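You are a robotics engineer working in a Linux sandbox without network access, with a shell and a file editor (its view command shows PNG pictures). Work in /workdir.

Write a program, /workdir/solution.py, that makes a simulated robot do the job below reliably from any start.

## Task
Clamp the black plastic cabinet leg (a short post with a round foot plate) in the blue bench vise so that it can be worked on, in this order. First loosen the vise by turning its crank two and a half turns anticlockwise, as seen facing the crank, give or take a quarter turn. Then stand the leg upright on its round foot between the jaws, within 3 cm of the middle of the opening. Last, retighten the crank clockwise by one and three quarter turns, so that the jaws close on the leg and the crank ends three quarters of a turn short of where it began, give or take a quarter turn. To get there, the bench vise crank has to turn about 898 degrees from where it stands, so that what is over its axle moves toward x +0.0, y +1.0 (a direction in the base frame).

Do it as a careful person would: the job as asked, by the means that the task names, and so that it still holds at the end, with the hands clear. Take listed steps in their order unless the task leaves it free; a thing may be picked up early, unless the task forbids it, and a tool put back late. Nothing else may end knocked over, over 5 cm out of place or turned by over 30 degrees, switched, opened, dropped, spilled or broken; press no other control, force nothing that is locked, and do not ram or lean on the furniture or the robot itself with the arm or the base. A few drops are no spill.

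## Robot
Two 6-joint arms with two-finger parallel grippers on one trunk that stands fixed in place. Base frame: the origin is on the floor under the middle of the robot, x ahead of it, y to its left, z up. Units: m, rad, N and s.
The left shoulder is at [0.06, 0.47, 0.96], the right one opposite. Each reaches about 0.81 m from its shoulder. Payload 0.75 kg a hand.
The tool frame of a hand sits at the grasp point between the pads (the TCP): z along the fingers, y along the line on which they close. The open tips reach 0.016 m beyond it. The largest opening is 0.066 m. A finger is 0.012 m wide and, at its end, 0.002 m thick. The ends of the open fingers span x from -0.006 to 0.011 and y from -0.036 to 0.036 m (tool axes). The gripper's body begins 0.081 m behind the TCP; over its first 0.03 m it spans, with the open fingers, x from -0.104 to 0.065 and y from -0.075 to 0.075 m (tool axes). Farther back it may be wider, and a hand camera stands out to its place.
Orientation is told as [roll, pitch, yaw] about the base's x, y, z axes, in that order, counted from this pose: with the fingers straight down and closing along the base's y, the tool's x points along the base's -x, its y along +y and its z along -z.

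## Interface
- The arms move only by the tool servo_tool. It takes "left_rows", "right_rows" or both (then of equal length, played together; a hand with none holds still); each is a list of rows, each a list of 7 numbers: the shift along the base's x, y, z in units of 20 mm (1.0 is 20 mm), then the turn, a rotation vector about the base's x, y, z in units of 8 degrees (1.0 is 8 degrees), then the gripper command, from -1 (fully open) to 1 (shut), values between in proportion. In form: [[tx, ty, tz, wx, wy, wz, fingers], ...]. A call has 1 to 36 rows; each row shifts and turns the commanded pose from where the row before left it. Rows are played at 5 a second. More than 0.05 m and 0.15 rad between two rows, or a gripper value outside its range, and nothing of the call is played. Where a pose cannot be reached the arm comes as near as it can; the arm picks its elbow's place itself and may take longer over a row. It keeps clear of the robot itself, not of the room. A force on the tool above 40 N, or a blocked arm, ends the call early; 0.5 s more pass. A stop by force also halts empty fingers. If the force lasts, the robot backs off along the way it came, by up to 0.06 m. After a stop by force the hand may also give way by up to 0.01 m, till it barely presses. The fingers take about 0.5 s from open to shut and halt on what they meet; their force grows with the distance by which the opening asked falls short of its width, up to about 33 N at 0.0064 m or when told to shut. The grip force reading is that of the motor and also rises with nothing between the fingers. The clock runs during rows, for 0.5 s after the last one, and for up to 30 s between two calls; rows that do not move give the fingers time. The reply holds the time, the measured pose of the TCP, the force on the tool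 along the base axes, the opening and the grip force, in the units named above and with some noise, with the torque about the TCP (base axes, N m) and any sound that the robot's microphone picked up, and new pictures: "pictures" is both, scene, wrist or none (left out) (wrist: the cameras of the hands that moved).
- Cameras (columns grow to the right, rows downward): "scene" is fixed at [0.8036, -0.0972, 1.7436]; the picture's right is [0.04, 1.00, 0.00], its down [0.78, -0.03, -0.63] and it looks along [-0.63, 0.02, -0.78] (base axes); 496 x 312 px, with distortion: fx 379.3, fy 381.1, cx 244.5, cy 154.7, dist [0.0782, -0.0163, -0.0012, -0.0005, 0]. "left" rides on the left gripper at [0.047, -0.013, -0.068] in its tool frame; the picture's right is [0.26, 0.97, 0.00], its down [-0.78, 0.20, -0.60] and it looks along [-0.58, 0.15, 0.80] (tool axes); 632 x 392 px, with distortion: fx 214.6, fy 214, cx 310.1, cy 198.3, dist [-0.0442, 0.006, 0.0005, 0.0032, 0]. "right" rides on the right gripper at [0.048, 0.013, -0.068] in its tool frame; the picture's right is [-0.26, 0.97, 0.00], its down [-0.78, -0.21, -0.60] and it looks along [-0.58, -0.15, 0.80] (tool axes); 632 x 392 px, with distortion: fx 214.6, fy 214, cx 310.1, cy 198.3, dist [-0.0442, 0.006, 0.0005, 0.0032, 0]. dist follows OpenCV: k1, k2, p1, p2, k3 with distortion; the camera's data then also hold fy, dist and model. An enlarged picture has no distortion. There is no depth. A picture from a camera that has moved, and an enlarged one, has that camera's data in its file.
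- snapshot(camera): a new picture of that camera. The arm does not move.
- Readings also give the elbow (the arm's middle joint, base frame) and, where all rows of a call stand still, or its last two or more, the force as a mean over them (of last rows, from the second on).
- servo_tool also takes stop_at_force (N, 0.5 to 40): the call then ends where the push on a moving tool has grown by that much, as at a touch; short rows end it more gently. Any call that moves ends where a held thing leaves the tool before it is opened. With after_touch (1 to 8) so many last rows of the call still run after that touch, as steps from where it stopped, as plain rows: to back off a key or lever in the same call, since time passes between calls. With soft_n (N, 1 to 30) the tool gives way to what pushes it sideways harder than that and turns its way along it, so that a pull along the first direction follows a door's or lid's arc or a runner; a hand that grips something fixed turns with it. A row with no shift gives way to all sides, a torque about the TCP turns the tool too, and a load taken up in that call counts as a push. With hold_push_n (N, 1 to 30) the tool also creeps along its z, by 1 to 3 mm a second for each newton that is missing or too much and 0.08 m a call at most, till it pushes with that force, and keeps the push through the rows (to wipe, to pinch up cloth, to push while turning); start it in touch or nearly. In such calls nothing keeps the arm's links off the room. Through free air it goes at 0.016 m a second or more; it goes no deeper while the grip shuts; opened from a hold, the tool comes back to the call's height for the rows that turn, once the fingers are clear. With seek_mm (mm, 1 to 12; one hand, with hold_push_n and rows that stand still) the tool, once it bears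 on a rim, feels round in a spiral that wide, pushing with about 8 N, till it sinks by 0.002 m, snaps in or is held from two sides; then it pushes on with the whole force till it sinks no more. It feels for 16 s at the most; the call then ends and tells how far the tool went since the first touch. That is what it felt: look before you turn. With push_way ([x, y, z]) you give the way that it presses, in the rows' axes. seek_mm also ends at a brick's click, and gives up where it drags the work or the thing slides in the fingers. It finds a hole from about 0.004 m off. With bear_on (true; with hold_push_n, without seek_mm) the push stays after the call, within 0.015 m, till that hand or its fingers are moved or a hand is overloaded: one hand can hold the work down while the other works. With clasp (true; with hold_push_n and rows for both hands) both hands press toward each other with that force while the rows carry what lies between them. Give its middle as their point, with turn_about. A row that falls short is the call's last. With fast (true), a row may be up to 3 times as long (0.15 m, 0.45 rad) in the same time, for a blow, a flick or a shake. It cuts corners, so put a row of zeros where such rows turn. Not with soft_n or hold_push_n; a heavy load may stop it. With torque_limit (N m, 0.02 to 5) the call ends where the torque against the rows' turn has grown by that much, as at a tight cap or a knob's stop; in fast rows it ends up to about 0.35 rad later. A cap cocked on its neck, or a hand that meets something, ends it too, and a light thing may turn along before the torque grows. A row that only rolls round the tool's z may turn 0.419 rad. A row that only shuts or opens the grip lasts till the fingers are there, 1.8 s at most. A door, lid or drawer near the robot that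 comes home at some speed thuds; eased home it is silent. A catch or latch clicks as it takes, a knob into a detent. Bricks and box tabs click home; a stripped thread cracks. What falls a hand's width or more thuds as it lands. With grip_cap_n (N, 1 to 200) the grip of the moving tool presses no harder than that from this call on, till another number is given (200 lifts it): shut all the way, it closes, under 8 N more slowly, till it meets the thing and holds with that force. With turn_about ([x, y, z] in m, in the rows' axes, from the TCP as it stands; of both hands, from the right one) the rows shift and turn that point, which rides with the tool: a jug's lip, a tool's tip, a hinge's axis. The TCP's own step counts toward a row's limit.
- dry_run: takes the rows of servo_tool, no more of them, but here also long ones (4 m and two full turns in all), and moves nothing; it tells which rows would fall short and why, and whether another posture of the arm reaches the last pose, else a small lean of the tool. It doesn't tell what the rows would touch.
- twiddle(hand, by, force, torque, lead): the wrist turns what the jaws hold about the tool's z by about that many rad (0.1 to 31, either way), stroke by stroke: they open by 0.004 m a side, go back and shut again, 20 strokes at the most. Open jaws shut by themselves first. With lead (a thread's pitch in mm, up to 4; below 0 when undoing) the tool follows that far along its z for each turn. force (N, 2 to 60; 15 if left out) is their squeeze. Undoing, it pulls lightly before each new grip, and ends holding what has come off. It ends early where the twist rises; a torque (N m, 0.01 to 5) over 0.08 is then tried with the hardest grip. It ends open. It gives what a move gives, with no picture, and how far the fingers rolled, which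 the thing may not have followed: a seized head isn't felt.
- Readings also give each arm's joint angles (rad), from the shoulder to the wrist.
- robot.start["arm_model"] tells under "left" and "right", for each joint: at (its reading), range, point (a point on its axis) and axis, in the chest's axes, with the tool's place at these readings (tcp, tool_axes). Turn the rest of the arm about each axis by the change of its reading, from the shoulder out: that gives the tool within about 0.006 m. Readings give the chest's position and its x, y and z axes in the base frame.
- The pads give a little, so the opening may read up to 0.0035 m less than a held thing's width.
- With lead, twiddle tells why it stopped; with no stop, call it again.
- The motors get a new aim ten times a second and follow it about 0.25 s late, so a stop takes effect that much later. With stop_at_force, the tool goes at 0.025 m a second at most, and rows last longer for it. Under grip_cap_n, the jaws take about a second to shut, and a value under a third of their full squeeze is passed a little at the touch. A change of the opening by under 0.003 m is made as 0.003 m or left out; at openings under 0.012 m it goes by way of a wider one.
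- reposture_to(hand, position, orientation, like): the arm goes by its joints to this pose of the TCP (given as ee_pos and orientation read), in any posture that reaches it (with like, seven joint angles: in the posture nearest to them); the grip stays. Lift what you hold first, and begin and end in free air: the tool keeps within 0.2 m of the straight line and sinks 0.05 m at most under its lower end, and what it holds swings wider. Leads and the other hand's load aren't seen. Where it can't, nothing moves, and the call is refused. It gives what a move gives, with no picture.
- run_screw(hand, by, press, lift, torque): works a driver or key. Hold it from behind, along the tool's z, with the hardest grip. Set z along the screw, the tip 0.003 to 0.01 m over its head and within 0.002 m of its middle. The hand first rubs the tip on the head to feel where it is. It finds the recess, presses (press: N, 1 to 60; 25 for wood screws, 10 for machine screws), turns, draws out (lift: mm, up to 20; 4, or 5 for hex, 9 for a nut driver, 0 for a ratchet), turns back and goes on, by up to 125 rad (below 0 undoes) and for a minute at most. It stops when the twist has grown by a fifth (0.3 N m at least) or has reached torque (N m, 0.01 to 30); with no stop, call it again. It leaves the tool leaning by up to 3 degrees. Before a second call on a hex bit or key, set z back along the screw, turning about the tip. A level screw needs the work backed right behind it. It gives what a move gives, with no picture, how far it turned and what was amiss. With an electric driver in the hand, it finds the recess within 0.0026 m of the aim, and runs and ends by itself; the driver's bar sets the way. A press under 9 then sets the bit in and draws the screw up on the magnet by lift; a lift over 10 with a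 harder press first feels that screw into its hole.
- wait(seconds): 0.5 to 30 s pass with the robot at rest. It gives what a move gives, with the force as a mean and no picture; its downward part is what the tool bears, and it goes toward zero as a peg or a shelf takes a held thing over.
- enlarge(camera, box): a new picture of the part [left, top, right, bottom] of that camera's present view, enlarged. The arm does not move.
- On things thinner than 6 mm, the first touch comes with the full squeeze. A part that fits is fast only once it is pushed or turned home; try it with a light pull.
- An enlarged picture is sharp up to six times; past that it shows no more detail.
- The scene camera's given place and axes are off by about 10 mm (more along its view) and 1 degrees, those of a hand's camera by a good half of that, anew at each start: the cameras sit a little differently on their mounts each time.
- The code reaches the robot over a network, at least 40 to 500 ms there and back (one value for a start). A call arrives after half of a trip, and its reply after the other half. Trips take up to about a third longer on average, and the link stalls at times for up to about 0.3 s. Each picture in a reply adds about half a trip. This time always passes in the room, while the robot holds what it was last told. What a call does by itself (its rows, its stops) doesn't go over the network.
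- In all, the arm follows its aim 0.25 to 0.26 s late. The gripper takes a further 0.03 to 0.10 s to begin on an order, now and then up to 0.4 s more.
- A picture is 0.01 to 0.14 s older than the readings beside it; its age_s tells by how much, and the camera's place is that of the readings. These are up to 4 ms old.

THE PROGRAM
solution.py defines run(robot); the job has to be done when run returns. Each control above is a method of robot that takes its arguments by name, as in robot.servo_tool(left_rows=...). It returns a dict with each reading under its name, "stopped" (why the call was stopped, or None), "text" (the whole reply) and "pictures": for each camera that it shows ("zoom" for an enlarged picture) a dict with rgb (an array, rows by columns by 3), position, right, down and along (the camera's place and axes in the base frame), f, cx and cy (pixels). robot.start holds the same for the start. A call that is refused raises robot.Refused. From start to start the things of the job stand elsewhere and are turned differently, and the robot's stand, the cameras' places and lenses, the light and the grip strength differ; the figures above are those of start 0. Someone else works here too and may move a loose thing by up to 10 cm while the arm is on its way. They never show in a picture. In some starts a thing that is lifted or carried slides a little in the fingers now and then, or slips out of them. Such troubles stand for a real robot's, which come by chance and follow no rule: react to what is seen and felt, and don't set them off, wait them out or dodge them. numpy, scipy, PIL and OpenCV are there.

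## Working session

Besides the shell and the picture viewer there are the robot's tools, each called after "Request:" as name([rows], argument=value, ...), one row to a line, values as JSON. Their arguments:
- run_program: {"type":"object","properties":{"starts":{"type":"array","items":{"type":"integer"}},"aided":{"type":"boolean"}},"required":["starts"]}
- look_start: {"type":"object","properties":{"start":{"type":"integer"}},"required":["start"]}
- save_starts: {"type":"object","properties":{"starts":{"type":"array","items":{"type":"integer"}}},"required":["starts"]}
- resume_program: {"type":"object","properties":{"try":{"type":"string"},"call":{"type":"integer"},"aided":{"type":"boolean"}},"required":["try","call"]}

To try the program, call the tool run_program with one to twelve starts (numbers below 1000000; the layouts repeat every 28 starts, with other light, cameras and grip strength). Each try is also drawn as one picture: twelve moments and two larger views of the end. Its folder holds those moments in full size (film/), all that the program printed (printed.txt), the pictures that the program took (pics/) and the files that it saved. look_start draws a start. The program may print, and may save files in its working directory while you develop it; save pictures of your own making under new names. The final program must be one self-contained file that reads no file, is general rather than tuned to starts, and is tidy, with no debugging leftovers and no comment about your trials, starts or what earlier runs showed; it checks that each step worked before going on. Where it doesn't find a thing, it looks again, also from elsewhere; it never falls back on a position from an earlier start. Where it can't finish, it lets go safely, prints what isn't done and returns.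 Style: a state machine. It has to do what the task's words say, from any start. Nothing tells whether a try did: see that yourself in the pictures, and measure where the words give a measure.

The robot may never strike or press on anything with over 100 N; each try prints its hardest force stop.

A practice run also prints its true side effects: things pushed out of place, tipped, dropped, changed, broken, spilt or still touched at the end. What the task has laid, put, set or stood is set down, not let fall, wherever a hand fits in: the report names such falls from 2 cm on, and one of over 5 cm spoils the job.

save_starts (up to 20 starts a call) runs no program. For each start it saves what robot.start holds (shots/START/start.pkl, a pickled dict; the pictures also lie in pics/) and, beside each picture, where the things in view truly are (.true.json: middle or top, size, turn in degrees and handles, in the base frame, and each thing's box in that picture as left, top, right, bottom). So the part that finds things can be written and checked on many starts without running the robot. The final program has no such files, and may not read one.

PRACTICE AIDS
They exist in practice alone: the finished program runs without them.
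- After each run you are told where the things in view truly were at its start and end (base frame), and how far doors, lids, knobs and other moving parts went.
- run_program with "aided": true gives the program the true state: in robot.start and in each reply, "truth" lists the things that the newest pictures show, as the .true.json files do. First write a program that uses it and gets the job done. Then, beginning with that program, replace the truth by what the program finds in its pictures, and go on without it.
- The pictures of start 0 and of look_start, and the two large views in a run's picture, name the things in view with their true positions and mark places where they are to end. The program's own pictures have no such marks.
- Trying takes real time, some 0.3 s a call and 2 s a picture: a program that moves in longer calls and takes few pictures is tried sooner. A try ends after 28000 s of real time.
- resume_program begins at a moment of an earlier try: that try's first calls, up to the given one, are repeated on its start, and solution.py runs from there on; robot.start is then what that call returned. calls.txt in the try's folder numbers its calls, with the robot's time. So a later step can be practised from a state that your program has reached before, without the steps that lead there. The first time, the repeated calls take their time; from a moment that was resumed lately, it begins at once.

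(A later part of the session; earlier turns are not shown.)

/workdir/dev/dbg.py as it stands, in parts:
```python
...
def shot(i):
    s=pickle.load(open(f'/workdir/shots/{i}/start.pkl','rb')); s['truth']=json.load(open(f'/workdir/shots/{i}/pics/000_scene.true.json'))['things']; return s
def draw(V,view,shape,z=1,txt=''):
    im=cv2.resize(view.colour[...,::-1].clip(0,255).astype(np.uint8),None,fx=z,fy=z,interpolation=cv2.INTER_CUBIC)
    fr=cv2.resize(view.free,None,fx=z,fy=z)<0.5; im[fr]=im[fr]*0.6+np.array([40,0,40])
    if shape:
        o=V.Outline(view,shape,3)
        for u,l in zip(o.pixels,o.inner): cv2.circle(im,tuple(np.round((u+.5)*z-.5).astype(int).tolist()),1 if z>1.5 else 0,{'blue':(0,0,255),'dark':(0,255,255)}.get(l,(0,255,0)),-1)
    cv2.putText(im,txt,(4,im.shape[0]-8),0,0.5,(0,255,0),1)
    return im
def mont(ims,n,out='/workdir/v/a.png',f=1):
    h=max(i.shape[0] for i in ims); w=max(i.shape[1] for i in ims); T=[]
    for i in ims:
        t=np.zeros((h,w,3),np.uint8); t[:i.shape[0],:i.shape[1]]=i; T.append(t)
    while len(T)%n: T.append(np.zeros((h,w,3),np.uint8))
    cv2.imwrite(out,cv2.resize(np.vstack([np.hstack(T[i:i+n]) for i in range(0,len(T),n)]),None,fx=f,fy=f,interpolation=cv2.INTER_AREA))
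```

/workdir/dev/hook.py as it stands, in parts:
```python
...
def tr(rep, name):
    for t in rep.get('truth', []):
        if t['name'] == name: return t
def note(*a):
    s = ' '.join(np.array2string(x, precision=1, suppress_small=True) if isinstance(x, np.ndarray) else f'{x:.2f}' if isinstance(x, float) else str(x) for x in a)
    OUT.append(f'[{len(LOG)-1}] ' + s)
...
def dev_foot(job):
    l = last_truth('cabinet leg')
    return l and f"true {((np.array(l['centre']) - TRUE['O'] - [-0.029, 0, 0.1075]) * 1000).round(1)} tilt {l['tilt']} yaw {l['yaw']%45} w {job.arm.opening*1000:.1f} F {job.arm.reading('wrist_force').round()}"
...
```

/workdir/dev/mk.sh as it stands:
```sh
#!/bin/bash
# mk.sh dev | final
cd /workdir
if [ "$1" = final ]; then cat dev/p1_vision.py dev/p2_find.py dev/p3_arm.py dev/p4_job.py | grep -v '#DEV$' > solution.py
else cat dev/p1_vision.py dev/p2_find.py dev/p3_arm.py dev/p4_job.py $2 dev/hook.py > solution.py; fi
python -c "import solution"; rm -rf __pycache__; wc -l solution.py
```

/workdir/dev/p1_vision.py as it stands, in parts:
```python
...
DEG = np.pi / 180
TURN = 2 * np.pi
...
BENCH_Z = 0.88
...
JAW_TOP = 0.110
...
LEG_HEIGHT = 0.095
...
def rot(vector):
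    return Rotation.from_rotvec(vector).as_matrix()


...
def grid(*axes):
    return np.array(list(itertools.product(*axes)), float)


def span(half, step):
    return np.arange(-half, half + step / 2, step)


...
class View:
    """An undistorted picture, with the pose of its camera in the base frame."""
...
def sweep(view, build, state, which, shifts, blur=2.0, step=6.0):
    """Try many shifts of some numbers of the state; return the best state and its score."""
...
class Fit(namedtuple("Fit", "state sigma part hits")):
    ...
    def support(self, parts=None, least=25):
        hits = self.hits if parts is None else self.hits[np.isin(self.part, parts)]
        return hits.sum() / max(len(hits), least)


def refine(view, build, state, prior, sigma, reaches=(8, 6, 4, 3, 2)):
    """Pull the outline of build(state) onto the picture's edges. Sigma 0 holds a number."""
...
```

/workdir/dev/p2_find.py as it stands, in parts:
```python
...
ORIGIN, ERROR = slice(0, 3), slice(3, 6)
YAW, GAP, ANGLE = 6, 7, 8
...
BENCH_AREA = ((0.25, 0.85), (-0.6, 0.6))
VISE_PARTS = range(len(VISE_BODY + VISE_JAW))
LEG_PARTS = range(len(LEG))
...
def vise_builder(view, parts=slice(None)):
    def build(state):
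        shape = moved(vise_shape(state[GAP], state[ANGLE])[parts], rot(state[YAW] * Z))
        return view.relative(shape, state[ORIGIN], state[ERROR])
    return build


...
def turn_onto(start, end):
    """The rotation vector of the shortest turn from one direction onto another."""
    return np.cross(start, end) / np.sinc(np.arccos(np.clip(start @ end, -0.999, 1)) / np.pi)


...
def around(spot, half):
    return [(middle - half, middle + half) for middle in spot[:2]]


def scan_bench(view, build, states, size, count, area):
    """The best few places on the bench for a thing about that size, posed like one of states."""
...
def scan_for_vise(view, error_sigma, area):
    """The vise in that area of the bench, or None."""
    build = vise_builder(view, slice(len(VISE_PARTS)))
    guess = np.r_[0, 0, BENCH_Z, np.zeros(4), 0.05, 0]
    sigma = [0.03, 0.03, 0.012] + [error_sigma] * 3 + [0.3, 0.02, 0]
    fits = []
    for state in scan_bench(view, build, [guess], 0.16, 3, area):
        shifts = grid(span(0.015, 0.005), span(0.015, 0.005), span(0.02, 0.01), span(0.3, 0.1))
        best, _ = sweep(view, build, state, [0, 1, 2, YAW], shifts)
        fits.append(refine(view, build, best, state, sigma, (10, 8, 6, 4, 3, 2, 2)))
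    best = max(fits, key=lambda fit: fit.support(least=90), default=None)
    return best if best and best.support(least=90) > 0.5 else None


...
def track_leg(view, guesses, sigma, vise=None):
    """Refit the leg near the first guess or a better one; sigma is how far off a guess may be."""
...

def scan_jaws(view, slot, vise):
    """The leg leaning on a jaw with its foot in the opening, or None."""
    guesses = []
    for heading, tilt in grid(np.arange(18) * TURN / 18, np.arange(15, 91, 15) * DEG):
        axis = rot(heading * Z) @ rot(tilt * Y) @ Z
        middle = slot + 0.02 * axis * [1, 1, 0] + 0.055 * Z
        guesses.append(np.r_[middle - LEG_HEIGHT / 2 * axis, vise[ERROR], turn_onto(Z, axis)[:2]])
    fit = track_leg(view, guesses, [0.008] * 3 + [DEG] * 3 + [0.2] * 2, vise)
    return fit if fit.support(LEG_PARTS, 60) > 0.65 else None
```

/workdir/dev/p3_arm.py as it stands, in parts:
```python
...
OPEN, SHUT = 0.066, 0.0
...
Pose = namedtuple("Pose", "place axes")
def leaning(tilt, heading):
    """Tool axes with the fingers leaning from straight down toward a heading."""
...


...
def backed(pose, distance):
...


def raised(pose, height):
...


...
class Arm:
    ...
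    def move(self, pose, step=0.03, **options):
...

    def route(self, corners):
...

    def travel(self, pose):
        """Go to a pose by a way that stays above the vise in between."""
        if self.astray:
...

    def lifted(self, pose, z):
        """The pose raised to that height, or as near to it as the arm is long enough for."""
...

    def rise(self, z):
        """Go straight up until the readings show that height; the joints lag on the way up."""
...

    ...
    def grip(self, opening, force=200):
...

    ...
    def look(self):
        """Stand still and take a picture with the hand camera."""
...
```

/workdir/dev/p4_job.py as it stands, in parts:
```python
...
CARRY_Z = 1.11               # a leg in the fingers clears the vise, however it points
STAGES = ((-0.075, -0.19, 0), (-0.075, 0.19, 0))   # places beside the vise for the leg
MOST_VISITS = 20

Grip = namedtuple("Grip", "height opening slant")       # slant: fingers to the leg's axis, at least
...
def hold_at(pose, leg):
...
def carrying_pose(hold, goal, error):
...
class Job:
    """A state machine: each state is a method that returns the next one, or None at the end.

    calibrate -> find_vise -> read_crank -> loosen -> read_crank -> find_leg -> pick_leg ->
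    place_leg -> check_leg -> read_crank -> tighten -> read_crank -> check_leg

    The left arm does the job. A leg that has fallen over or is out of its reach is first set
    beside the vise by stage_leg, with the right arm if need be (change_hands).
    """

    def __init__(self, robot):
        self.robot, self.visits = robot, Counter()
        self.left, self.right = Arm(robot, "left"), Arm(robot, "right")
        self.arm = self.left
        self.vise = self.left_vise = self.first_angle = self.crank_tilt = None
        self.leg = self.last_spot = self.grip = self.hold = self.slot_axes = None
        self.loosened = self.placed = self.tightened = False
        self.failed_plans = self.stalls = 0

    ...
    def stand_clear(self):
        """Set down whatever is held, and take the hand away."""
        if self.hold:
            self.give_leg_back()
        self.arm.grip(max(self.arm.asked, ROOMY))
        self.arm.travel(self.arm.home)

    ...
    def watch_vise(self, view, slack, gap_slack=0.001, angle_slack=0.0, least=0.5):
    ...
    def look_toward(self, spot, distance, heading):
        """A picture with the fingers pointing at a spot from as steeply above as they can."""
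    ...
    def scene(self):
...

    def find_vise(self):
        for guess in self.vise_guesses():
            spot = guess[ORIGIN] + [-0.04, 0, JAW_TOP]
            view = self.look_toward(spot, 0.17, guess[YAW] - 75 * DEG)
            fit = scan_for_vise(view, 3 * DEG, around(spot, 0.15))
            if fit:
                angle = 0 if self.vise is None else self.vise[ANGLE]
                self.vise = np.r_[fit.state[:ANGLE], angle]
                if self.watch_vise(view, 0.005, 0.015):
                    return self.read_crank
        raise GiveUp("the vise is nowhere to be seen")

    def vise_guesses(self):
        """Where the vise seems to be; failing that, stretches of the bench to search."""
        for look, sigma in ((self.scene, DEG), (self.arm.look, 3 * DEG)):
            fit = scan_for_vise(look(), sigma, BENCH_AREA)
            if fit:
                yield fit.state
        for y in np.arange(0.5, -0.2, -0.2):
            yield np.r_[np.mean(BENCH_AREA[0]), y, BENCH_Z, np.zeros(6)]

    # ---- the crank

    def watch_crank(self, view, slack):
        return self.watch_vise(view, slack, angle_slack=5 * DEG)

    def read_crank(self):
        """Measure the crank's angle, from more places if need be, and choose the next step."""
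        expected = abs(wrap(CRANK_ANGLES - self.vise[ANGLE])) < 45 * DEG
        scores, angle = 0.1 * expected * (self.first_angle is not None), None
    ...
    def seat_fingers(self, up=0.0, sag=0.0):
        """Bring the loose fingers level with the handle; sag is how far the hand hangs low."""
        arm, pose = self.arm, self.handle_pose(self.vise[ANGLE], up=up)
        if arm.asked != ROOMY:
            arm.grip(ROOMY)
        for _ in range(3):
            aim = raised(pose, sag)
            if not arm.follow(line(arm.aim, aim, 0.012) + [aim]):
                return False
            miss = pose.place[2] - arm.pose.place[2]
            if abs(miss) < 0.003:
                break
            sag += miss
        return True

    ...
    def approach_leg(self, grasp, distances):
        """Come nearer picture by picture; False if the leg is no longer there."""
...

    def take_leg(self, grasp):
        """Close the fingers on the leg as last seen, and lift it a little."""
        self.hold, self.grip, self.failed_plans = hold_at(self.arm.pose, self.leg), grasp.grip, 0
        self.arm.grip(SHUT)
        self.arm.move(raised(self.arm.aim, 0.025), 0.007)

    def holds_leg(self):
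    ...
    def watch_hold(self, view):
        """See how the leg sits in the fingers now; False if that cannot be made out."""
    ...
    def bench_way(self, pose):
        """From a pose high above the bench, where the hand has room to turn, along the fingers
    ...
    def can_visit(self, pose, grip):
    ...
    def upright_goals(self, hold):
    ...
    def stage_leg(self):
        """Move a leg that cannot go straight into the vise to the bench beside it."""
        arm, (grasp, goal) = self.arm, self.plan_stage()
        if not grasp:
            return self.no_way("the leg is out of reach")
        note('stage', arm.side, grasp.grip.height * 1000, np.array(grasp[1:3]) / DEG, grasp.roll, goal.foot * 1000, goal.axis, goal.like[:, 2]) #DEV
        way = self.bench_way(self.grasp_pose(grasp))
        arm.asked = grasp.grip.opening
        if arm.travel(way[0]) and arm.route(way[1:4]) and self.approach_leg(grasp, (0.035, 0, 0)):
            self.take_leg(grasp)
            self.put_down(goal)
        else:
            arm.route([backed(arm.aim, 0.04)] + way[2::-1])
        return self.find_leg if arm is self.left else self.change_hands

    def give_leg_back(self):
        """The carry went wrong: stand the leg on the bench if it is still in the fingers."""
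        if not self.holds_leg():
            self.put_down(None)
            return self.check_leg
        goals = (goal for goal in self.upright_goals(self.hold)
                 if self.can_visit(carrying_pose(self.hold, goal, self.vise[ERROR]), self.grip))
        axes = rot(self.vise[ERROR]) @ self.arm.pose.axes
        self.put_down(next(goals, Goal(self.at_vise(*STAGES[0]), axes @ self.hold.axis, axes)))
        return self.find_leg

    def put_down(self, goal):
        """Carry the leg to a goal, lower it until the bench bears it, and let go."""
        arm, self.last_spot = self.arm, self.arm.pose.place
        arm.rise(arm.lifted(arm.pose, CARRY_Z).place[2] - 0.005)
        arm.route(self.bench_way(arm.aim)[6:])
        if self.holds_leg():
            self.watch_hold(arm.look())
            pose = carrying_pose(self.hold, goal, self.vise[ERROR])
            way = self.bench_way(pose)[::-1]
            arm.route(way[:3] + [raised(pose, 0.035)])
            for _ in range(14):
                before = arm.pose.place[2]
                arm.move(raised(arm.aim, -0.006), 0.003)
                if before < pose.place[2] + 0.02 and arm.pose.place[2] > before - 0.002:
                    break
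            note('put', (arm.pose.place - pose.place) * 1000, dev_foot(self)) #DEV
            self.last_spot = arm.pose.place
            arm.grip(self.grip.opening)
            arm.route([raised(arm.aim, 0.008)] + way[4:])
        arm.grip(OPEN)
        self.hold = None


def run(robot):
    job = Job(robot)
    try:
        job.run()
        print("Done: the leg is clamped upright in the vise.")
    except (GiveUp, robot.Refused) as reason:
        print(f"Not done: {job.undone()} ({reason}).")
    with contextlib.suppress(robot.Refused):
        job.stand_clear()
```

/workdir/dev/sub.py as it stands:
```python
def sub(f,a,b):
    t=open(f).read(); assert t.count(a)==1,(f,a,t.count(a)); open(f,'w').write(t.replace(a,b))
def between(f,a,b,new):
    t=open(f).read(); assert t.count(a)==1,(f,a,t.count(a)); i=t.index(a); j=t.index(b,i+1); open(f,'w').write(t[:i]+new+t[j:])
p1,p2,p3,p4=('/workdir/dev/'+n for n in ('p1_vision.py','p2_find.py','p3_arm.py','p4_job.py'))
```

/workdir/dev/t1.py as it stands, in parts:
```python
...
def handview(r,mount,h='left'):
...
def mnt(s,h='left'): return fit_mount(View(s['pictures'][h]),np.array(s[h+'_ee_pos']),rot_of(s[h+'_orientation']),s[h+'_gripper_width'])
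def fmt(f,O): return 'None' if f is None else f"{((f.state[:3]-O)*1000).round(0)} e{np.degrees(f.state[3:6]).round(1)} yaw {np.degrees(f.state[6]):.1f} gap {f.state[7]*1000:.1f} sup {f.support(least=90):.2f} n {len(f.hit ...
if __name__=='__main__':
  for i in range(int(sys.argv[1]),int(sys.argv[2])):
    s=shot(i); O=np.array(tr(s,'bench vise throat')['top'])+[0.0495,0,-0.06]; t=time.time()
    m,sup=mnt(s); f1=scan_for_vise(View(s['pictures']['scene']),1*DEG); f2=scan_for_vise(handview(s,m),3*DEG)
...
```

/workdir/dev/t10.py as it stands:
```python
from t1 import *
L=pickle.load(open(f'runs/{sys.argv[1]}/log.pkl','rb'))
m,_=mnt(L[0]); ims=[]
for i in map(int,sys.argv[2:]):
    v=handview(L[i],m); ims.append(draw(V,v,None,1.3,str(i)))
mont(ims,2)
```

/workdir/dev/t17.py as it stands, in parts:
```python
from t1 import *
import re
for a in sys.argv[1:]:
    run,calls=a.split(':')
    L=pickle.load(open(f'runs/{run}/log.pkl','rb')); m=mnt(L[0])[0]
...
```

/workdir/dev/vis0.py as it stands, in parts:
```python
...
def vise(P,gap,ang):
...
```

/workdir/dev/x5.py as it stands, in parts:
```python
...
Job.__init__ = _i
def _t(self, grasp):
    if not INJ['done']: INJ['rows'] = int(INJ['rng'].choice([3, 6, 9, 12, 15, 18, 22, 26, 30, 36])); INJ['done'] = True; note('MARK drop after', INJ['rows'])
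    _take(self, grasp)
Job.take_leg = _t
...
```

```bash
cd /workdir; export OMP_NUM_THREADS=1 OPENBLAS_NUM_THREADS=1; head -14 runs/029_start1170/out.txt | cut -c1-170; python dev/t5.py 029_start1170 1-12 | cut -c1-200; python - <<'E'
import pickle,numpy as np
L=pickle.load(open('runs/029_start1170/log.pkl','rb'))
print(L[7]['text'][:900]); print(np.round(L[7]['args']['left_rows'],2)); print(np.degrees(L[0]['left_joint angles']).round(), L[0]['left_ee_pos'])
E
grep -l 'was blocked' runs/*/out.txt; echo; sed -n '/^\[234\]/,/^\[325\]/p' runs/029_start1153/out.txt | grep -v '  vise' | cut -c1-200
```

```text
[0] STATE calibrate
[0] STATE find_vise
[7] !! ['stopped in row 5 (left hand): the arm was blocked; the commanded pose is now the measured one']
[8]  vise [-2.1  1.6 -6.5] [-2.3 -0.6 -0.2] yaw -0.52 gap 42.93 ang 0 sup 0.62 126
[8] STATE read_crank
[11] anchor [-0.4  3.3  0.3]
[13]  vise [ 3.5 -4.6 -0.5] [-1.3  2.9  1.6] yaw -0.52 gap 42.42 ang 0 sup 0.77 143
[13] crank -136 0.32 0.11
[13]  vise [ 3.4 -4.9 -0.4] [-1.2  2.8  1.5] yaw -0.52 gap 42.41 ang -137 sup 0.73 234
[13] STATE loosen
[14] crank way 35.00
[16]  vise [  0.9 -12.    2.1] [-0.8  2.2  3.3] yaw -0.52 gap 42.64 ang -138 sup 0.67 285
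[23]    grip est -138 true -139 h-p [-1. 10.  5.] lag [-1.  1. -1.] F [0. 8. 4.] w 20.30
[24]    side est -127 true -128 h-p [-1.  9.  0.] lag [ -0.   8. -19.] F [  3.   6. -13.] w 20.90
2 servo 2 p [ 301.  392. 1162.] o [0.1 0.2 0. ] F [2. 0. 3.] T [-0.   0.1 -0.1] w 66.1 (-138, array([266., 146., 871.])) [ 18. -17.   0.  88.   0. 109.  18.]
4 servo 14 p [ 499.  540. 1153.] o [ -1.2 -15.7 -74.4] F [-24.  -8. -18.] T [ 0.1 -0.4  0.2] w 66.1 (-138, array([266., 146., 871.])) [-16.  25.   0.  38.  18. 117. -83.]
5 servo 2 p [ 500.  540. 1153.] o [ -1.1 -15.7 -74.5] F [-22.  -7. -15.] T [ 0.2 -0.4  0.2] w 66.1 (-138, array([266., 146., 871.])) [-16.  25.   0.  38.  18. 118. -83.]
7 servo 11 p [ 505.  502. 1139.] o [ -3.  -15.6 -73.2] F [15.  2. 12.] T [-0.2  0.7 -0.2] w 66.1 (-138, array([266., 146., 871.])) [-11.  23.   0.  43.  17. 114. -78.]
8 servo 2 p [ 505.  506. 1140.] o [ -3.  -15.4 -72.9] F [-17.  -5. -14.] T [-0.1 -0.4  0.1] w 66.1 (-138, array([266., 146., 871.])) [-12.  23.   0.  43.  17. 114. -78.]
10 servo 1 p [ 505.  506. 1140.] o [ -2.9 -15.4 -72.8] F [-15.  -4. -11.] T [-0.1 -0.4  0. ] w 66.1 (-138, array([266., 146., 871.])) [-12.  23.   0.  43.  17. 114. -78.]
11 repos 0 p [ 505.  506. 1140.] o [ -3.  -15.4 -72.9] F [-4.  2.  3.] T [-0.1  0.2 -0.1] w 66.1 (-138, array([266., 146., 871.])) [-12.  23.   0.  43.  17. 114. -78.]
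12 servo 18 p [ 251.  206. 1076.] o [  0.3 -14.7  -0.6] F [-5. 10. -8.] T [-0.4 -0.1 -0.2] w 66.1 (-138, array([266., 146., 871.])) [ 62. -11.   0. 101. -13.  84.  62.]

clock: 10.9
left_ee_pos: [0.5055, 0.5024, 1.1394]
left_orientation: [-0.052, -0.272, -1.278]
left_wrist_force: [15.0, 1.8, 12.5]
left_torque: [-0.18, 0.68, -0.23]
left_gripper_width: 0.0661
left_finger_force: 0.1
left_joint angles: [-0.195, 0.407, 0.0, 0.754, 0.302, 1.99, -1.358]
left_elbow: [0.23, 0.503, 1.2119]
right_ee_pos: [0.3003, -0.47, 1.1585]
right_orientation: [-0.002, 0.005, -0.001]
right_wrist_force: [-0.8, -0.4, -1.1]
right_torque: [0.04, 0.02, 0.08]
right_gripper_width: 0.0661
right_finger_force: 0.1
right_joint angles: [0.002, -0.337, 0.0, 1.585, -0.002, 1.901, 0.002]
right_elbow: [0.017, -0.47, 1.263]
left joints allow a turn about the tool's z of: [1.571, -4.363]
the left wrist leant on something, up to 36 N
chest position: [-0.0003, -0.0001, 0.96]
chest axes: [[1.0, -0.0001, 0.0003], [0.0001, 1.0, 0.0001], [-0.0003, -0.0001, 1.0]]
stops so far: 1
stopped in row 5 (left h
[[ 0.    0.    0.    0.    0.    0.   -1.  ]
 [ 0.   -1.11  0.    0.    0.    0.   -1.  ]
 [ 0.   -1.11  0.    0.    0.    0.   -1.  ]
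 [ 0.   -1.11  0.    0.    0.    0.   -1.  ]
 [ 0.   -1.11  0.    0.    0.    0.   -1.  ]
 [ 0.   -1.11  0.    0.    0.    0.   -1.  ]
 [ 0.   -1.11  0.    0.    0.    0.   -1.  ]
 [ 0.   -1.11  0.    0.    0.    0.   -1.  ]
 [ 0.   -1.11  0.    0.    0.    0.   -1.  ]
 [ 0.   -1.11  0.    0.    0.    0.   -1.  ]
 [ 0.    0.    0.    0.    0.    0.   -1.  ]]
[ 18. -17.   0.  88.   0. 109.  18.] [0.301, 0.3919, 1.1623]
runs/029_start1170/out.txt

[234]  leg scan [-12.  -10.    1.5] e [-0.   0.2 -0.1] lean [78.6 47.8] sup 0.71 59 ([0.59, -0.094, 0.901], 94)
[234] STATE stage_leg
[269] grasps 35
[270] stage right 81.00 [30.  75.5] 1.00 [509.7  17.9 875.5] [0. 0. 1.] [ 0.5  0.5 -0.7]
[273]  leg near [ 1.4 -3.2 -1.5] e [-0.1  0.3 -0.2] lean [76.3 55.4] sup 0.77 101 ([0.59, -0.094, 0.901], 94)
[276]  leg near [ 2.3 -3.8  0.3] e [-0.3  0.2 -0.2] lean [76.5 56.2] sup 0.82 123 ([0.59, -0.094, 0.901], 94)
[282]  leg near [ 3.3 -4.1  1.7] e [-0.5  0.2 -0.2] lean [76.5 56.8] sup 0.85 149 ([0.59, -0.094, 0.901], 94)
[291]  leg held [ 2.7 -5.1 -3.9] e [0. 0. 0.] lean [-15.6  28.8] sup 0.95 115 ([0.473, -0.21, 1.065], 31)
[292] !! ["right hand out of reach, approached as far as the arm can: row 11 (row 11: the arm can't take that pose from this posture; short by 0.0 m and 0.087 rad)"]
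[306] put [-108.5 -116.8   67.8] true [-159.5 -296.     7.5] tilt 4 yaw 39.0 w 37.6 F [1. 2. 8.]
[308] !! ["right hand out of reach, approached as far as the arm can: row 19 (row 19: the arm can't take that pose from this posture; short by 0.0 m and 0.105 rad)"]
[309] STATE change_hands
[311] anchor [ 0.  -0.3 -1.8]
[312] !! ["right hand out of reach, approached as far as the arm can: row 2 (row 2: the arm can't take that pose from this posture; short by 0.023 m and 0.087 rad)"]
[312] STATE find_leg
[313]  leg scene [228.7 482.1 906.3] e [-0.1 -0.2 -0.1] lean [0. 0.] sup 0.56 27 ([0.329, -0.226, 0.021], 94)
[316]  leg scan None ([0.329, -0.226, 0.021], 94)
[319]  leg scan None ([0.329, -0.226, 0.021], 94)
[322]  leg scan None ([0.329, -0.226, 0.021], 94)
```

```bash
cd /workdir; export OMP_NUM_THREADS=1 OPENBLAS_NUM_THREADS=1; cat > dev/t18.py <<'E'
from t1 import *
L=pickle.load(open(f'runs/{sys.argv[1]}/log.pkl','rb')); m=mnt(L[0])[0]
O=np.array(tr(L[0],'bench vise jaw')['centre'])+[0.0735,0,-0.073]
ims=[]
for i,v,s in ((1,View(L[1]['pictures']['scene']),DEG),(2,handview(L[2],m),3*DEG),(5,handview(L[5],m),3*DEG),(8,handview(L[8],m),3*DEG)):
    f=scan_for_vise(v,s,BENCH_AREA); print(i,fmt(f,O))
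    ims.append(draw(V,v,f and vise_builder(v,slice(len(VISE_PARTS)))(f.state),1.27 if i==1 else 1,str(i)))
mont(ims,2)
print([r['call'] for r in L[:9]])
E
python dev/t18.py 029_start1170
```

```text
1 None
2 None
5 [-5.  3. -5.] e[-2.3 -0.3 -0.2] yaw -0.2 gap 40.8 sup 0.61 n 111
8 [-3.  2. -6.] e[-2.4 -0.5 -0.3] yaw -0.6 gap 43.4 sup 0.62 n 126
['start', 'snapshot', 'servo_tool', 'dry_run', 'servo_tool', 'servo_tool', 'dry_run', 'servo_tool', 'servo_tool']
```

View /workdir/v/a.png

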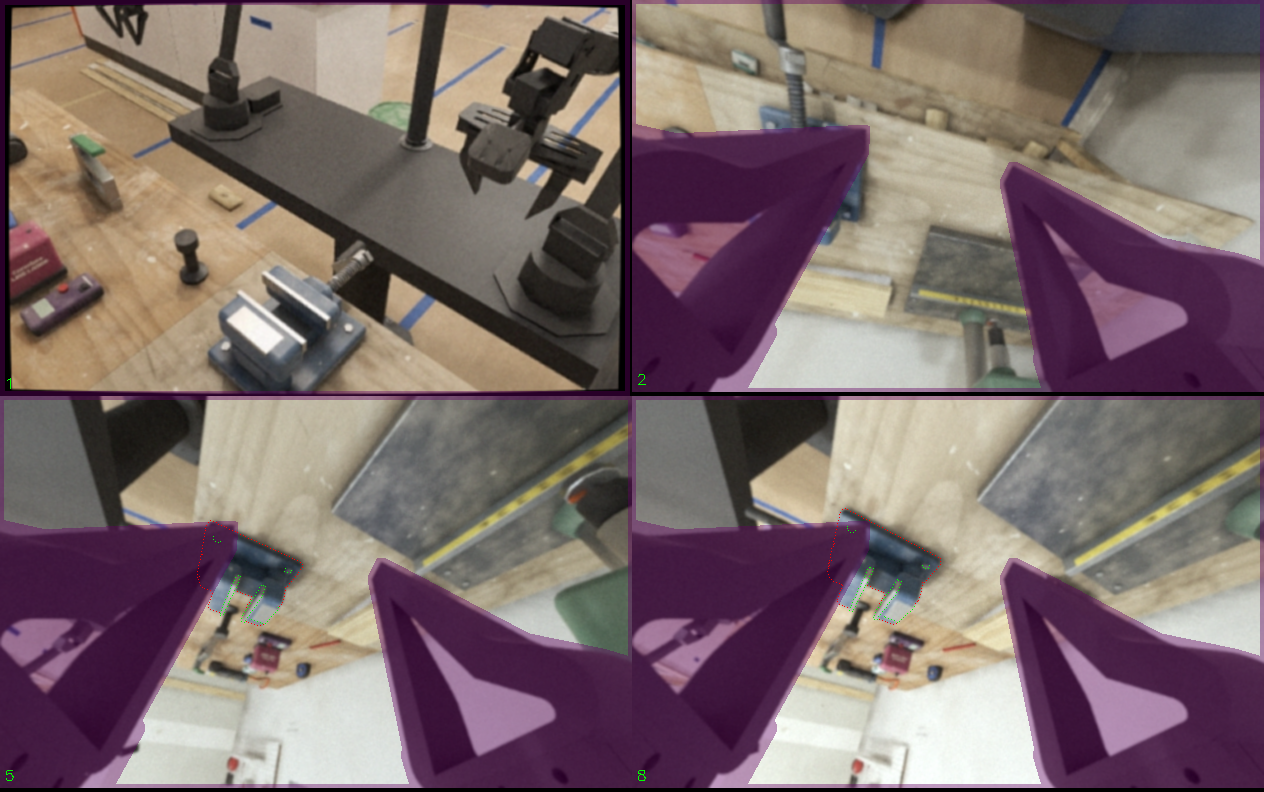

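Request:
save_starts(starts=[1170,1401,1402,1403,1404,1405,1406,1407,1408,1409,1410,1411,1412,1413,1414,1415,1416,1417,1418,1419])

```text
shots/1170: start.pkl, pics/000_scene.true.json, pics/000_right.true.json, pics/000_left.true.json
shots/1401: start.pkl, pics/000_scene.true.json, pics/000_right.true.json, pics/000_left.true.json
shots/1402: start.pkl, pics/000_scene.true.json, pics/000_right.true.json, pics/000_left.true.json
shots/1403: start.pkl, pics/000_scene.true.json, pics/000_right.true.json, pics/000_left.true.json
shots/1404: start.pkl, pics/000_scene.true.json, pics/000_right.true.json, pics/000_left.true.json
shots/1405: start.pkl, pics/000_scene.true.json, pics/000_right.true.json, pics/000_left.true.json
shots/1406: start.pkl, pics/000_scene.true.json, pics/000_right.true.json, pics/000_left.true.json
shots/1407: start.pkl, pics/000_scene.true.json, pics/000_right.true.json, pics/000_left.true.json
shots/1408: start.pkl, pics/000_scene.true.json, pics/000_right.true.json, pics/000_left.true.json
shots/1409: start.pkl, pics/000_scene.true.json, pics/000_right.true.json, pics/000_left.true.json
shots/1410: start.pkl, pics/000_scene.true.json, pics/000_right.true.json, pics/000_left.true.json
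shots/1411: start.pkl, pics/000_scene.true.json, pics/000_right.true.json, pics/000_left.true.json
shots/1412: start.pkl, pics/000_scene.true.json, pics/000_right.true.json, pics/000_left.true.json
shots/1413: start.pkl, pics/000_scene.true.json, pics/000_right.true.json, pics/000_left.true.json
shots/1414: start.pkl, pics/000_scene.true.json, pics/000_right.true.json, pics/000_left.true.json
shots/1415: start.pkl, pics/000_scene.true.json, pics/000_right.true.json, pics/000_left.true.json
shots/1416: start.pkl, pics/000_scene.true.json, pics/000_right.true.json, pics/000_left.true.json
shots/1417: start.pkl, pics/000_scene.true.json, pics/000_right.true.json, pics/000_left.true.json
shots/1418: start.pkl, pics/000_scene.true.json, pics/000_right.true.json, pics/000_left.true.json
shots/1419: start.pkl, pics/000_scene.true.json, pics/000_right.true.json, pics/000_left.true.json
```

Request:
save_starts(starts=[1420,1421,1422,1423,1424,1425,1426,1427,1428,1429,1430,1431,1432,1433,1434,1435,1436,1437,1438,1439])

```text
shots/1420: start.pkl, pics/000_scene.true.json, pics/000_right.true.json, pics/000_left.true.json
shots/1421: start.pkl, pics/000_scene.true.json, pics/000_right.true.json, pics/000_left.true.json
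shots/1422: start.pkl, pics/000_scene.true.json, pics/000_right.true.json, pics/000_left.true.json
shots/1423: start.pkl, pics/000_scene.true.json, pics/000_right.true.json, pics/000_left.true.json
shots/1424: start.pkl, pics/000_scene.true.json, pics/000_right.true.json, pics/000_left.true.json
shots/1425: start.pkl, pics/000_scene.true.json, pics/000_right.true.json, pics/000_left.true.json
shots/1426: start.pkl, pics/000_scene.true.json, pics/000_right.true.json, pics/000_left.true.json
shots/1427: start.pkl, pics/000_scene.true.json, pics/000_right.true.json, pics/000_left.true.json
shots/1428: start.pkl, pics/000_scene.true.json, pics/000_right.true.json, pics/000_left.true.json
shots/1429: start.pkl, pics/000_scene.true.json, pics/000_right.true.json, pics/000_left.true.json
shots/1430: start.pkl, pics/000_scene.true.json, pics/000_right.true.json, pics/000_left.true.json
shots/1431: start.pkl, pics/000_scene.true.json, pics/000_right.true.json, pics/000_left.true.json
shots/1432: start.pkl, pics/000_scene.true.json, pics/000_right.true.json, pics/000_left.true.json
shots/1433: start.pkl, pics/000_scene.true.json, pics/000_right.true.json, pics/000_left.true.json
shots/1434: start.pkl, pics/000_scene.true.json, pics/000_right.true.json, pics/000_left.true.json
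shots/1435: start.pkl, pics/000_scene.true.json, pics/000_right.true.json, pics/000_left.true.json
shots/1436: start.pkl, pics/000_scene.true.json, pics/000_right.true.json, pics/000_left.true.json
shots/1437: start.pkl, pics/000_scene.true.json, pics/000_right.true.json, pics/000_left.true.json
shots/1438: start.pkl, pics/000_scene.true.json, pics/000_right.true.json, pics/000_left.true.json
shots/1439: start.pkl, pics/000_scene.true.json, pics/000_right.true.json, pics/000_left.true.json
```

Request:
save_starts(starts=[1440,1441,1442,1443,1444,1445,1446,1447,1448,1449,1450,1451,1452,1453,1454,1455,1456,1457,1458,1459])

```text
shots/1440: start.pkl, pics/000_scene.true.json, pics/000_right.true.json, pics/000_left.true.json
shots/1441: start.pkl, pics/000_scene.true.json, pics/000_right.true.json, pics/000_left.true.json
shots/1442: start.pkl, pics/000_scene.true.json, pics/000_right.true.json, pics/000_left.true.json
shots/1443: start.pkl, pics/000_scene.true.json, pics/000_right.true.json, pics/000_left.true.json
shots/1444: start.pkl, pics/000_scene.true.json, pics/000_right.true.json, pics/000_left.true.json
shots/1445: start.pkl, pics/000_scene.true.json, pics/000_right.true.json, pics/000_left.true.json
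shots/1446: start.pkl, pics/000_scene.true.json, pics/000_right.true.json, pics/000_left.true.json
shots/1447: start.pkl, pics/000_scene.true.json, pics/000_right.true.json, pics/000_left.true.json
shots/1448: start.pkl, pics/000_scene.true.json, pics/000_right.true.json, pics/000_left.true.json
shots/1449: start.pkl, pics/000_scene.true.json, pics/000_right.true.json, pics/000_left.true.json
shots/1450: start.pkl, pics/000_scene.true.json, pics/000_right.true.json, pics/000_left.true.json
shots/1451: start.pkl, pics/000_scene.true.json, pics/000_right.true.json, pics/000_left.true.json
shots/1452: start.pkl, pics/000_scene.true.json, pics/000_right.true.json, pics/000_left.true.json
shots/1453: start.pkl, pics/000_scene.true.json, pics/000_right.true.json, pics/000_left.true.json
shots/1454: start.pkl, pics/000_scene.true.json, pics/000_right.true.json, pics/000_left.true.json
shots/1455: start.pkl, pics/000_scene.true.json, pics/000_right.true.json, pics/000_left.true.json
shots/1456: start.pkl, pics/000_scene.true.json, pics/000_right.true.json, pics/000_left.true.json
shots/1457: start.pkl, pics/000_scene.true.json, pics/000_right.true.json, pics/000_left.true.json
shots/1458: start.pkl, pics/000_scene.true.json, pics/000_right.true.json, pics/000_left.true.json
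shots/1459: start.pkl, pics/000_scene.true.json, pics/000_right.true.json, pics/000_left.true.json
```

```bash
cd /workdir; export OMP_NUM_THREADS=1 OPENBLAS_NUM_THREADS=1; cat > dev/t19.py <<'E'
from t1 import *
import os,multiprocessing as mp
def cands(view,es,area=BENCH_AREA):
    build=vise_builder(view,slice(len(VISE_PARTS))); guess=np.r_[0,0,BENCH_Z,np.zeros(4),0.05,0]
    sigma=[0.03,0.03,0.012]+[es]*3+[0.3,0.02,0]; fits=[]
    for state in scan_bench(view,build,[guess],0.16,3,area):
        best,sc=sweep(view,build,state,[0,1,2,YAW],grid(span(0.015,0.005),span(0.015,0.005),span(0.02,0.01),span(0.3,0.1)))
        fits.append((refine(view,build,best,state,sigma,(10,8,6,4,3,2,2)),sc))
    return fits
def one(i):
    s=shot(i); j=tr(s,'bench vise jaw'); t=tr(s,'bench vise throat')
    O=np.array(j['centre'])+[0.0735,0,-0.073] if j else np.array(t['top'])+[0.0495,0,-0.06] if t else None
    if O is None: return i,None
    m,sup=mnt(s); out=[]
    for v,es in ((View(s['pictures']['scene']),DEG),(handview(s,m),3*DEG)):
        out.append([(round(np.linalg.norm(f.state[:2]-O[:2])*1000),round(float(f.support(least=90)),2),round(float(sc),2)) for f,sc in cands(v,es)])
    return i,(sup,out,O)
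if __name__=='__main__':
    ids=sorted(int(d) for d in os.listdir('shots'))
    R=dict(mp.Pool(2).map(one,ids)); pickle.dump(R,open('dev/R19.pkl','wb'))
E
time timeout 570 python dev/t19.py; python - <<'E'
import pickle,numpy as np
R=pickle.load(open('/workdir/dev/R19.pkl','rb')); print(len(R),[i for i in R if R[i] is None]); R={i:r for i,r in R.items() if r}
print('mount min',sorted(round(float(r[0]),2) for r in R.values())[:8])
for k,n in ((0,'scene'),(1,'hand')):
    good=[max([c[1] for c in r[1][k] if c[0]<40],default=0) for r in R.values()]; bad=[max([c[1] for c in r[1][k] if c[0]>=80],default=0) for r in R.values()]
    print(n,'true pct',np.percentile(good,[0,2,5,10,25,50]).round(2),'false top',sorted(bad)[-8:])
for i,r in R.items():
    if max([c[1] for c in r[1][0] if c[0]<40],default=0)<0.6: print(i,r[1])
E
```

```text
100 []
mount min [0.74, 0.77, 0.79, 0.8, 0.81, 0.81, 0.82, 0.82]
scene true pct [0.   0.44 0.51 0.58 0.74 0.82] false top [0.37, 0.39, 0.41, 0.41, 0.42, 0.44, 0.44, 0.49]
hand true pct [0.   0.33 0.48 0.52 0.66 0.77] false top [0.32, 0.33, 0.34, 0.34, 0.34, 0.35, 0.35, 0.41]
3 [[(15, 0.47, 0.37), (710, 0.16, 0.2), (632, 0.07, 0.15)], [(10, 0.86, 0.43), (293, 0.3, 0.16), (75, 0.28, 0.22)]]
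11 [[(43, 0.69, 0.52), (208, 0.16, 0.21), (139, 0.25, 0.21)], [(16, 0.57, 0.38), (62, 0.28, 0.25), (363, 0.23, 0.17)]]
23 [[(6, 0.55, 0.48), (43, 0.3, 0.28), (807, 0.31, 0.28)], [(12, 0.81, 0.39), (69, 0.23, 0.21), (337, 0.23, 0.16)]]
25 [[(11, 0.55, 0.34), (98, 0.26, 0.19), (369, 0.19, 0.16)], [(7, 0.87, 0.32), (108, 0.21, 0.16), (357, 0.26, 0.17)]]
1170 [[(21, 0.52, 0.38), (439, 0.16, 0.2), (85, 0.18, 0.17)], [(5, 0.44, 0.28), (188, 0.23, 0.16), (447, 0.18, 0.14)]]
1410 [[(7, 0.57, 0.36), (819, 0.35, 0.17), (451, 0.2, 0.18)], [(21, 0.61, 0.33), (372, 0.21, 0.27), (216, 0.15, 0.17)]]
1411 [[(5, 0.45, 0.3), (496, 0.19, 0.18), (709, 0.11, 0.17)], [(21, 0.67, 0.41), (70, 0.33, 0.3), (334, 0.18, 0.15)]]
1416 [[(16, 0.46, 0.36), (728, 0.14, 0.17), (731, 0.19, 0.18)], [(21, 0.52, 0.2), (323, 0.25, 0.2), (165, 0.2, 0.13)]]
1429 [[(14, 0.51, 0.43), (716, 0.25, 0.29), (848, 0.23, 0.26)], [(9, 0.82, 0.38), (194, 0.19, 0.15), (302, 0.07, 0.13)]]
1451 [[(9, 0.58, 0.41), (463, 0.22, 0.2), (617, 0.19, 0.21)], [(10, 0.64, 0.47), (51, 0.28, 0.28), (293, 0.14, 0.15)]]
1459 [[(45, 0.81, 0.62), (743, 0.22, 0.23), (332, 0.27, 0.18)], [(8, 0.48, 0.33), (60, 0.29, 0.27), (417, 0.21, 0.2)]]
real	2m11.366s
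user	4m5.529s
sys	0m3.532s
```

```bash
cd /workdir; export OMP_NUM_THREADS=1 OPENBLAS_NUM_THREADS=1; cat > dev/t20.py <<'E'
import pickle,glob,sys,re,collections,os
C=collections.Counter()
for run in sorted(sum([glob.glob(f'runs/{p}*') for p in sys.argv[1:]],[])):
    if not os.path.exists(run+'/log.pkl'): continue
    L=pickle.load(open(run+'/log.pkl','rb'))
    st={int(m[1]):m[2] for m in re.finditer(r'\[(\d+)\] STATE (\w+)',open(run+'/out.txt').read())}
    hits=[]
    for i,r in enumerate(L):
        if r['call']=='dry_run': continue
        for l in r.get('text','').split('\n'):
            if not re.match(r'(clock|left_|right_|chest|stops so far|left joints|right joints|picture|$)',l):
                C[re.sub(r'-?[\d.]+','#',l)[:70]]+=1
                if 'leant' in l: hits.append((i,st[max([k for k in st if k<i],default=min(st))],l[4:]))
    if hits: print(run[5:],hits)
for k,v in C.most_common(): print(v,k)
E
python dev/t20.py 025 026 027 028 029 | cut -c1-420
```

```text
029_start1170 [(7, 'find_vise', 'left wrist leant on something, up to 36 N'), (8, 'find_vise', 'left wrist leant on something, up to 9 N'), (12, 'read_crank', 'left wrist leant on something, up to 5 N')]
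138 taken
5 stopped in row # (left hand): the force on the tool passed its limit a
4 heard: thud
3 right hand out of reach, approached as far as the arm can: row # (row 
3 the left wrist leant on something, up to # N
1 heard: thud, thud
1 stopped in row # (left hand): the arm was blocked; the commanded pose 
```

```bash
cd /workdir/dev; export OMP_NUM_THREADS=1 OPENBLAS_NUM_THREADS=1; python - <<'E'
from sub import *
# ---- finding the vise
sub(p2,'''    """The vise in that area of the bench, or None."""''','''    """Fits of the vise to the likeliest places in that area of the bench."""''')
sub(p2,'''    best = max(fits, key=lambda fit: fit.support(least=90), default=None)
    return best if best and best.support(least=90) > 0.5 else None
''','''    return fits


def best_vise(fits):
    """The state of the best of these fits, or None if it is not convincing."""
    best = max(fits, key=lambda fit: fit.support(least=90), default=None)
    return best.state if best and best.support(least=90) > 0.52 else None
''')
between(p4,"    def find_vise(self):","    # ---- the crank",'''    def find_vise(self):
        """Look from afar with two cameras, and make sure from close by. If that fails,
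        look again from another place over the robot's own deck, where nothing is in the way."""
        guess = best_vise(scan_for_vise(self.scene(), DEG, BENCH_AREA)
                          + scan_for_vise(self.arm.look(), 3 * DEG, BENCH_AREA))
        if guess is not None:
            spot = guess[ORIGIN] + [-0.04, 0, JAW_TOP]
            view = self.look_toward(spot, 0.17, guess[YAW] - 75 * DEG)
            seen = best_vise(scan_for_vise(view, 3 * DEG, around(spot, 0.15)))
            if seen is not None:
                self.vise = np.r_[seen[:ANGLE], 0 if self.vise is None else self.vise[ANGLE]]
                if self.watch_vise(view, 0.005, 0.015):
                    return self.read_crank
        lookout = LOOKOUTS[(self.visits[self.find_vise] - 1) % len(LOOKOUTS)]
        self.arm.travel(Pose(np.array(lookout), leaning(20 * DEG, 0)))
        return self.find_vise

''')
sub(p4,"MOST_VISITS = 20\n","LOOKOUTS = [(0.3, y, 1.14) for y in (0.25, 0.15, 0.35, 0.05, 0.45)]\nMOST_VISITS = 20\n")
# ---- setting down
between(p4,"        if arm.travel(way[0]) and arm.route(way[1:4])","def run(robot):",'''        if arm.travel(way[0]) and arm.route(way[1:4]) and self.approach_leg(grasp, (0.035, 0, 0)):
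            self.take_leg(grasp, [goal])
            return self.set_down
        arm.route([backed(arm.aim, 0.04)] + way[2::-1])
        return self.find_leg

    def set_down(self):
        """Carry the leg to the bench beside the vise, or else back to where it was taken."""
        arm, self.last_spot = self.arm, self.arm.pose.place
        arm.rise(arm.lifted(arm.pose, CARRY_Z).place[2] - 0.005)
        for pose in self.bench_way(arm.aim)[-2:]:
            arm.travel(pose)
        held = self.holds_leg()
        if held:
            self.watch_hold(arm.look())
            poses = (carrying_pose(self.hold, goal, self.vise[ERROR])
                     for goal in self.goals + self.upright_goals(self.hold))
            if not self.lower_leg(next((p for p in poses if self.can_visit(p, self.grip)), self.taken_at)):
                return self.set_down
        arm.grip(OPEN)
        self.hold = None
        if arm is self.right:
            return self.change_hands
        return self.find_leg if held else self.check_leg

    def lower_leg(self, pose):
        """Lower the leg until something bears it, and let go; False if the hand cannot get there."""
        arm, way = self.arm, self.bench_way(pose)[::-1]
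        if not arm.route(way[:3] + [raised(pose, 0.035)]):
            return False
        for _ in range(14):
            before = arm.pose.place[2]
            arm.move(raised(arm.aim, -0.006), 0.003)
            if before < pose.place[2] + 0.02 and arm.pose.place[2] > before - 0.002:
                note('put', (arm.pose.place - pose.place) * 1000, dev_foot(self)) #DEV
                self.last_spot = arm.pose.place
                arm.grip(self.grip.opening)
                arm.route([raised(arm.aim, 0.008)] + way[4:])
                return True
        return False


''')
between(p4,"    def take_leg(self, grasp):","        self.arm.grip(SHUT)\n        self.arm.move(raised",'''    def take_leg(self, grasp, goals=()):
        """Close the fingers on the leg as last seen, and lift it a little."""
        self.hold, self.taken_at = hold_at(self.arm.pose, self.leg), self.arm.pose
        self.grip, self.goals, self.failed_plans = grasp.grip, list(goals), 0
''')
t=open(p4).read().replace("self.give_leg_back\n","self.set_down\n"); open(p4,'w').write(t)
sub(p4,'''        if self.hold:
            self.give_leg_back()
''','''        for _ in range(3):
            if self.hold:
                self.set_down()
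''')
sub(p4,"        self.leg = self.last_spot = self.grip = self.hold = self.slot_axes = None\n","        self.leg = self.last_spot = self.slot_axes = None\n        self.grip = self.hold = self.taken_at = self.goals = None\n")
sub(p4,"beside the vise by stage_leg, with the right arm if need be (change_hands).","beside the vise (stage_leg -> set_down), with the right arm if need be (change_hands).")
E
grep -n 'give_leg_back\|put_down' p4_job.py; cd ..; sed -i 's/def _t(self, grasp):/def _t(self, *a):/; s/_take(self, grasp)/_take(self, *a)/' dev/x5.py; bash dev/mk.sh dev dev/x5.py; grep -E '^\[(241|244|247)\]  vise' runs/029_start1173/out.txt;  python dev/t10.py 029_start1173 241 247; python -c "
import cv2; cv2.imwrite('v/a.png',cv2.resize(cv2.imread('v/a.png'),None,fx=0.7,fy=0.7,interpolation=cv2.INTER_AREA))"
```

```text
1499 solution.py
[241]  vise [ 2.7  3.3 -2.7] [ 0.  -2.6 -0.1] yaw 2.48 gap 58.48 ang 761 sup 0.66 305
[244]  vise [ 2.6  3.8 -2.5] [-0.1 -2.8 -0.4] yaw 2.48 gap 58.11 ang 761 sup 0.71 279
[247]  vise [ 2.4  5.2 -3.4] [ 0.  -2.4 -0.7] yaw 2.48 gap 58.06 ang 761 sup 0.72 248
```

View /workdir/v/a.png

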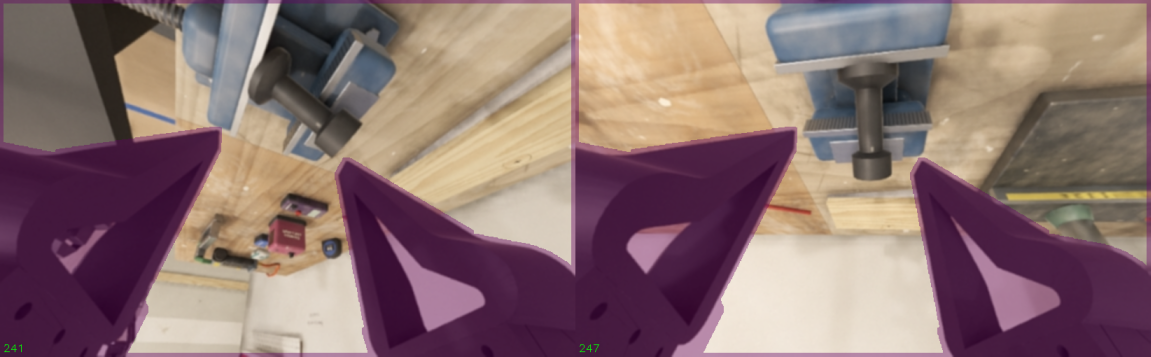

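```bash
cd /workdir; export OMP_NUM_THREADS=1 OPENBLAS_NUM_THREADS=1; python - <<'E'
s=open('dev/t17.py').read()
s=s.replace("import re\n","import re\nexec(open('dev/p2_find.py').read().split('def scan_jaws')[1].join(['def scan_jaws','']).replace('> 0.65','> 0'))\n")
open('dev/t17.py','w').write(s)
E
python dev/t17.py 029_start1173:241,244,247 029_start1153:216,219,222 028_start1156:227,230,233
```

```text
029_start1173 241 59 2.3 [(34, 49, 0.3)]
029_start1173 244 59 2.3 [(17, 82, 0.3)]
029_start1173 247 59 2.3 [(5, 81, 0.49)]
029_start1153 216 94 2.3 [(343, 52, 0.23)]
029_start1153 219 94 2.3 [(331, 46, 0.33)]
029_start1153 222 94 2.3 [(324, 27, 0.25)]
028_start1156 227 94 2.3 [(1018, 36, 0.26)]
028_start1156 230 94 2.3 [(1009, 33, 0.34)]
028_start1156 233 94 2.2 [(1007, 32, 0.26)]
```

```bash
cd /workdir/dev; export OMP_NUM_THREADS=1 OPENBLAS_NUM_THREADS=1; python - <<'E'
from sub import *
t=open(p2).read(); t=t[:t.index("def scan_jaws")]+'''def scan_jaws(view, slot, vise):
    """The leg leaning on a jaw with its foot in the opening, or None."""
    def guess(heading, tilt):
        axis = rot(heading * Z) @ rot(tilt * Y) @ Z
        middle = slot + 0.02 * axis * [1, 1, 0] + 0.058 * Z
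        return np.r_[middle - LEG_HEIGHT / 2 * axis, vise[ERROR], turn_onto(Z, axis)[:2]]

    sigma, headings = [0.006] * 3 + [DEG] * 3 + [0.15] * 2, np.arange(18) * TURN / 18
    fits = [track_leg(view, [guess(heading, tilt) for heading in headings], sigma, vise)
            for tilt in np.arange(20, 91, 10) * DEG]
    best = max(fits, key=lambda fit: fit.support(LEG_PARTS, 60))
    return best if best.support(LEG_PARTS, 60) > 0.65 else None
'''
open(p2,'w').write(t)
E
cd ..; python dev/t17.py 029_start1173:241,244,247 028_start1159:216,219,222 028_start1165:218,221,224 029_start1153:216,219,222 028_start1156:227,230
```

```text
029_start1173 241 59 4.9 [(4, 61, 0.86)]
029_start1173 244 59 4.9 [(4, 60, 0.76)]
029_start1173 247 59 5.0 [(5, 60, 0.8)]
028_start1159 216 60 4.9 [(3, 61, 0.89)]
028_start1159 219 60 4.7 [(2, 60, 0.81)]
028_start1159 222 60 4.8 [(2, 61, 0.88)]
028_start1165 218 69 4.8 [(5, 71, 0.78)]
028_start1165 221 69 5.0 [(4, 70, 0.8)]
028_start1165 224 69 4.7 [(9, 62, 0.43)]
029_start1153 216 94 4.9 [(336, 83, 0.27)]
029_start1153 219 94 5.0 [(333, 45, 0.35)]
029_start1153 222 94 4.8 [(320, 31, 0.31)]
028_start1156 227 94 4.8 [(1009, 39, 0.32)]
028_start1156 230 94 5.2 [(1010, 33, 0.34)]
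```

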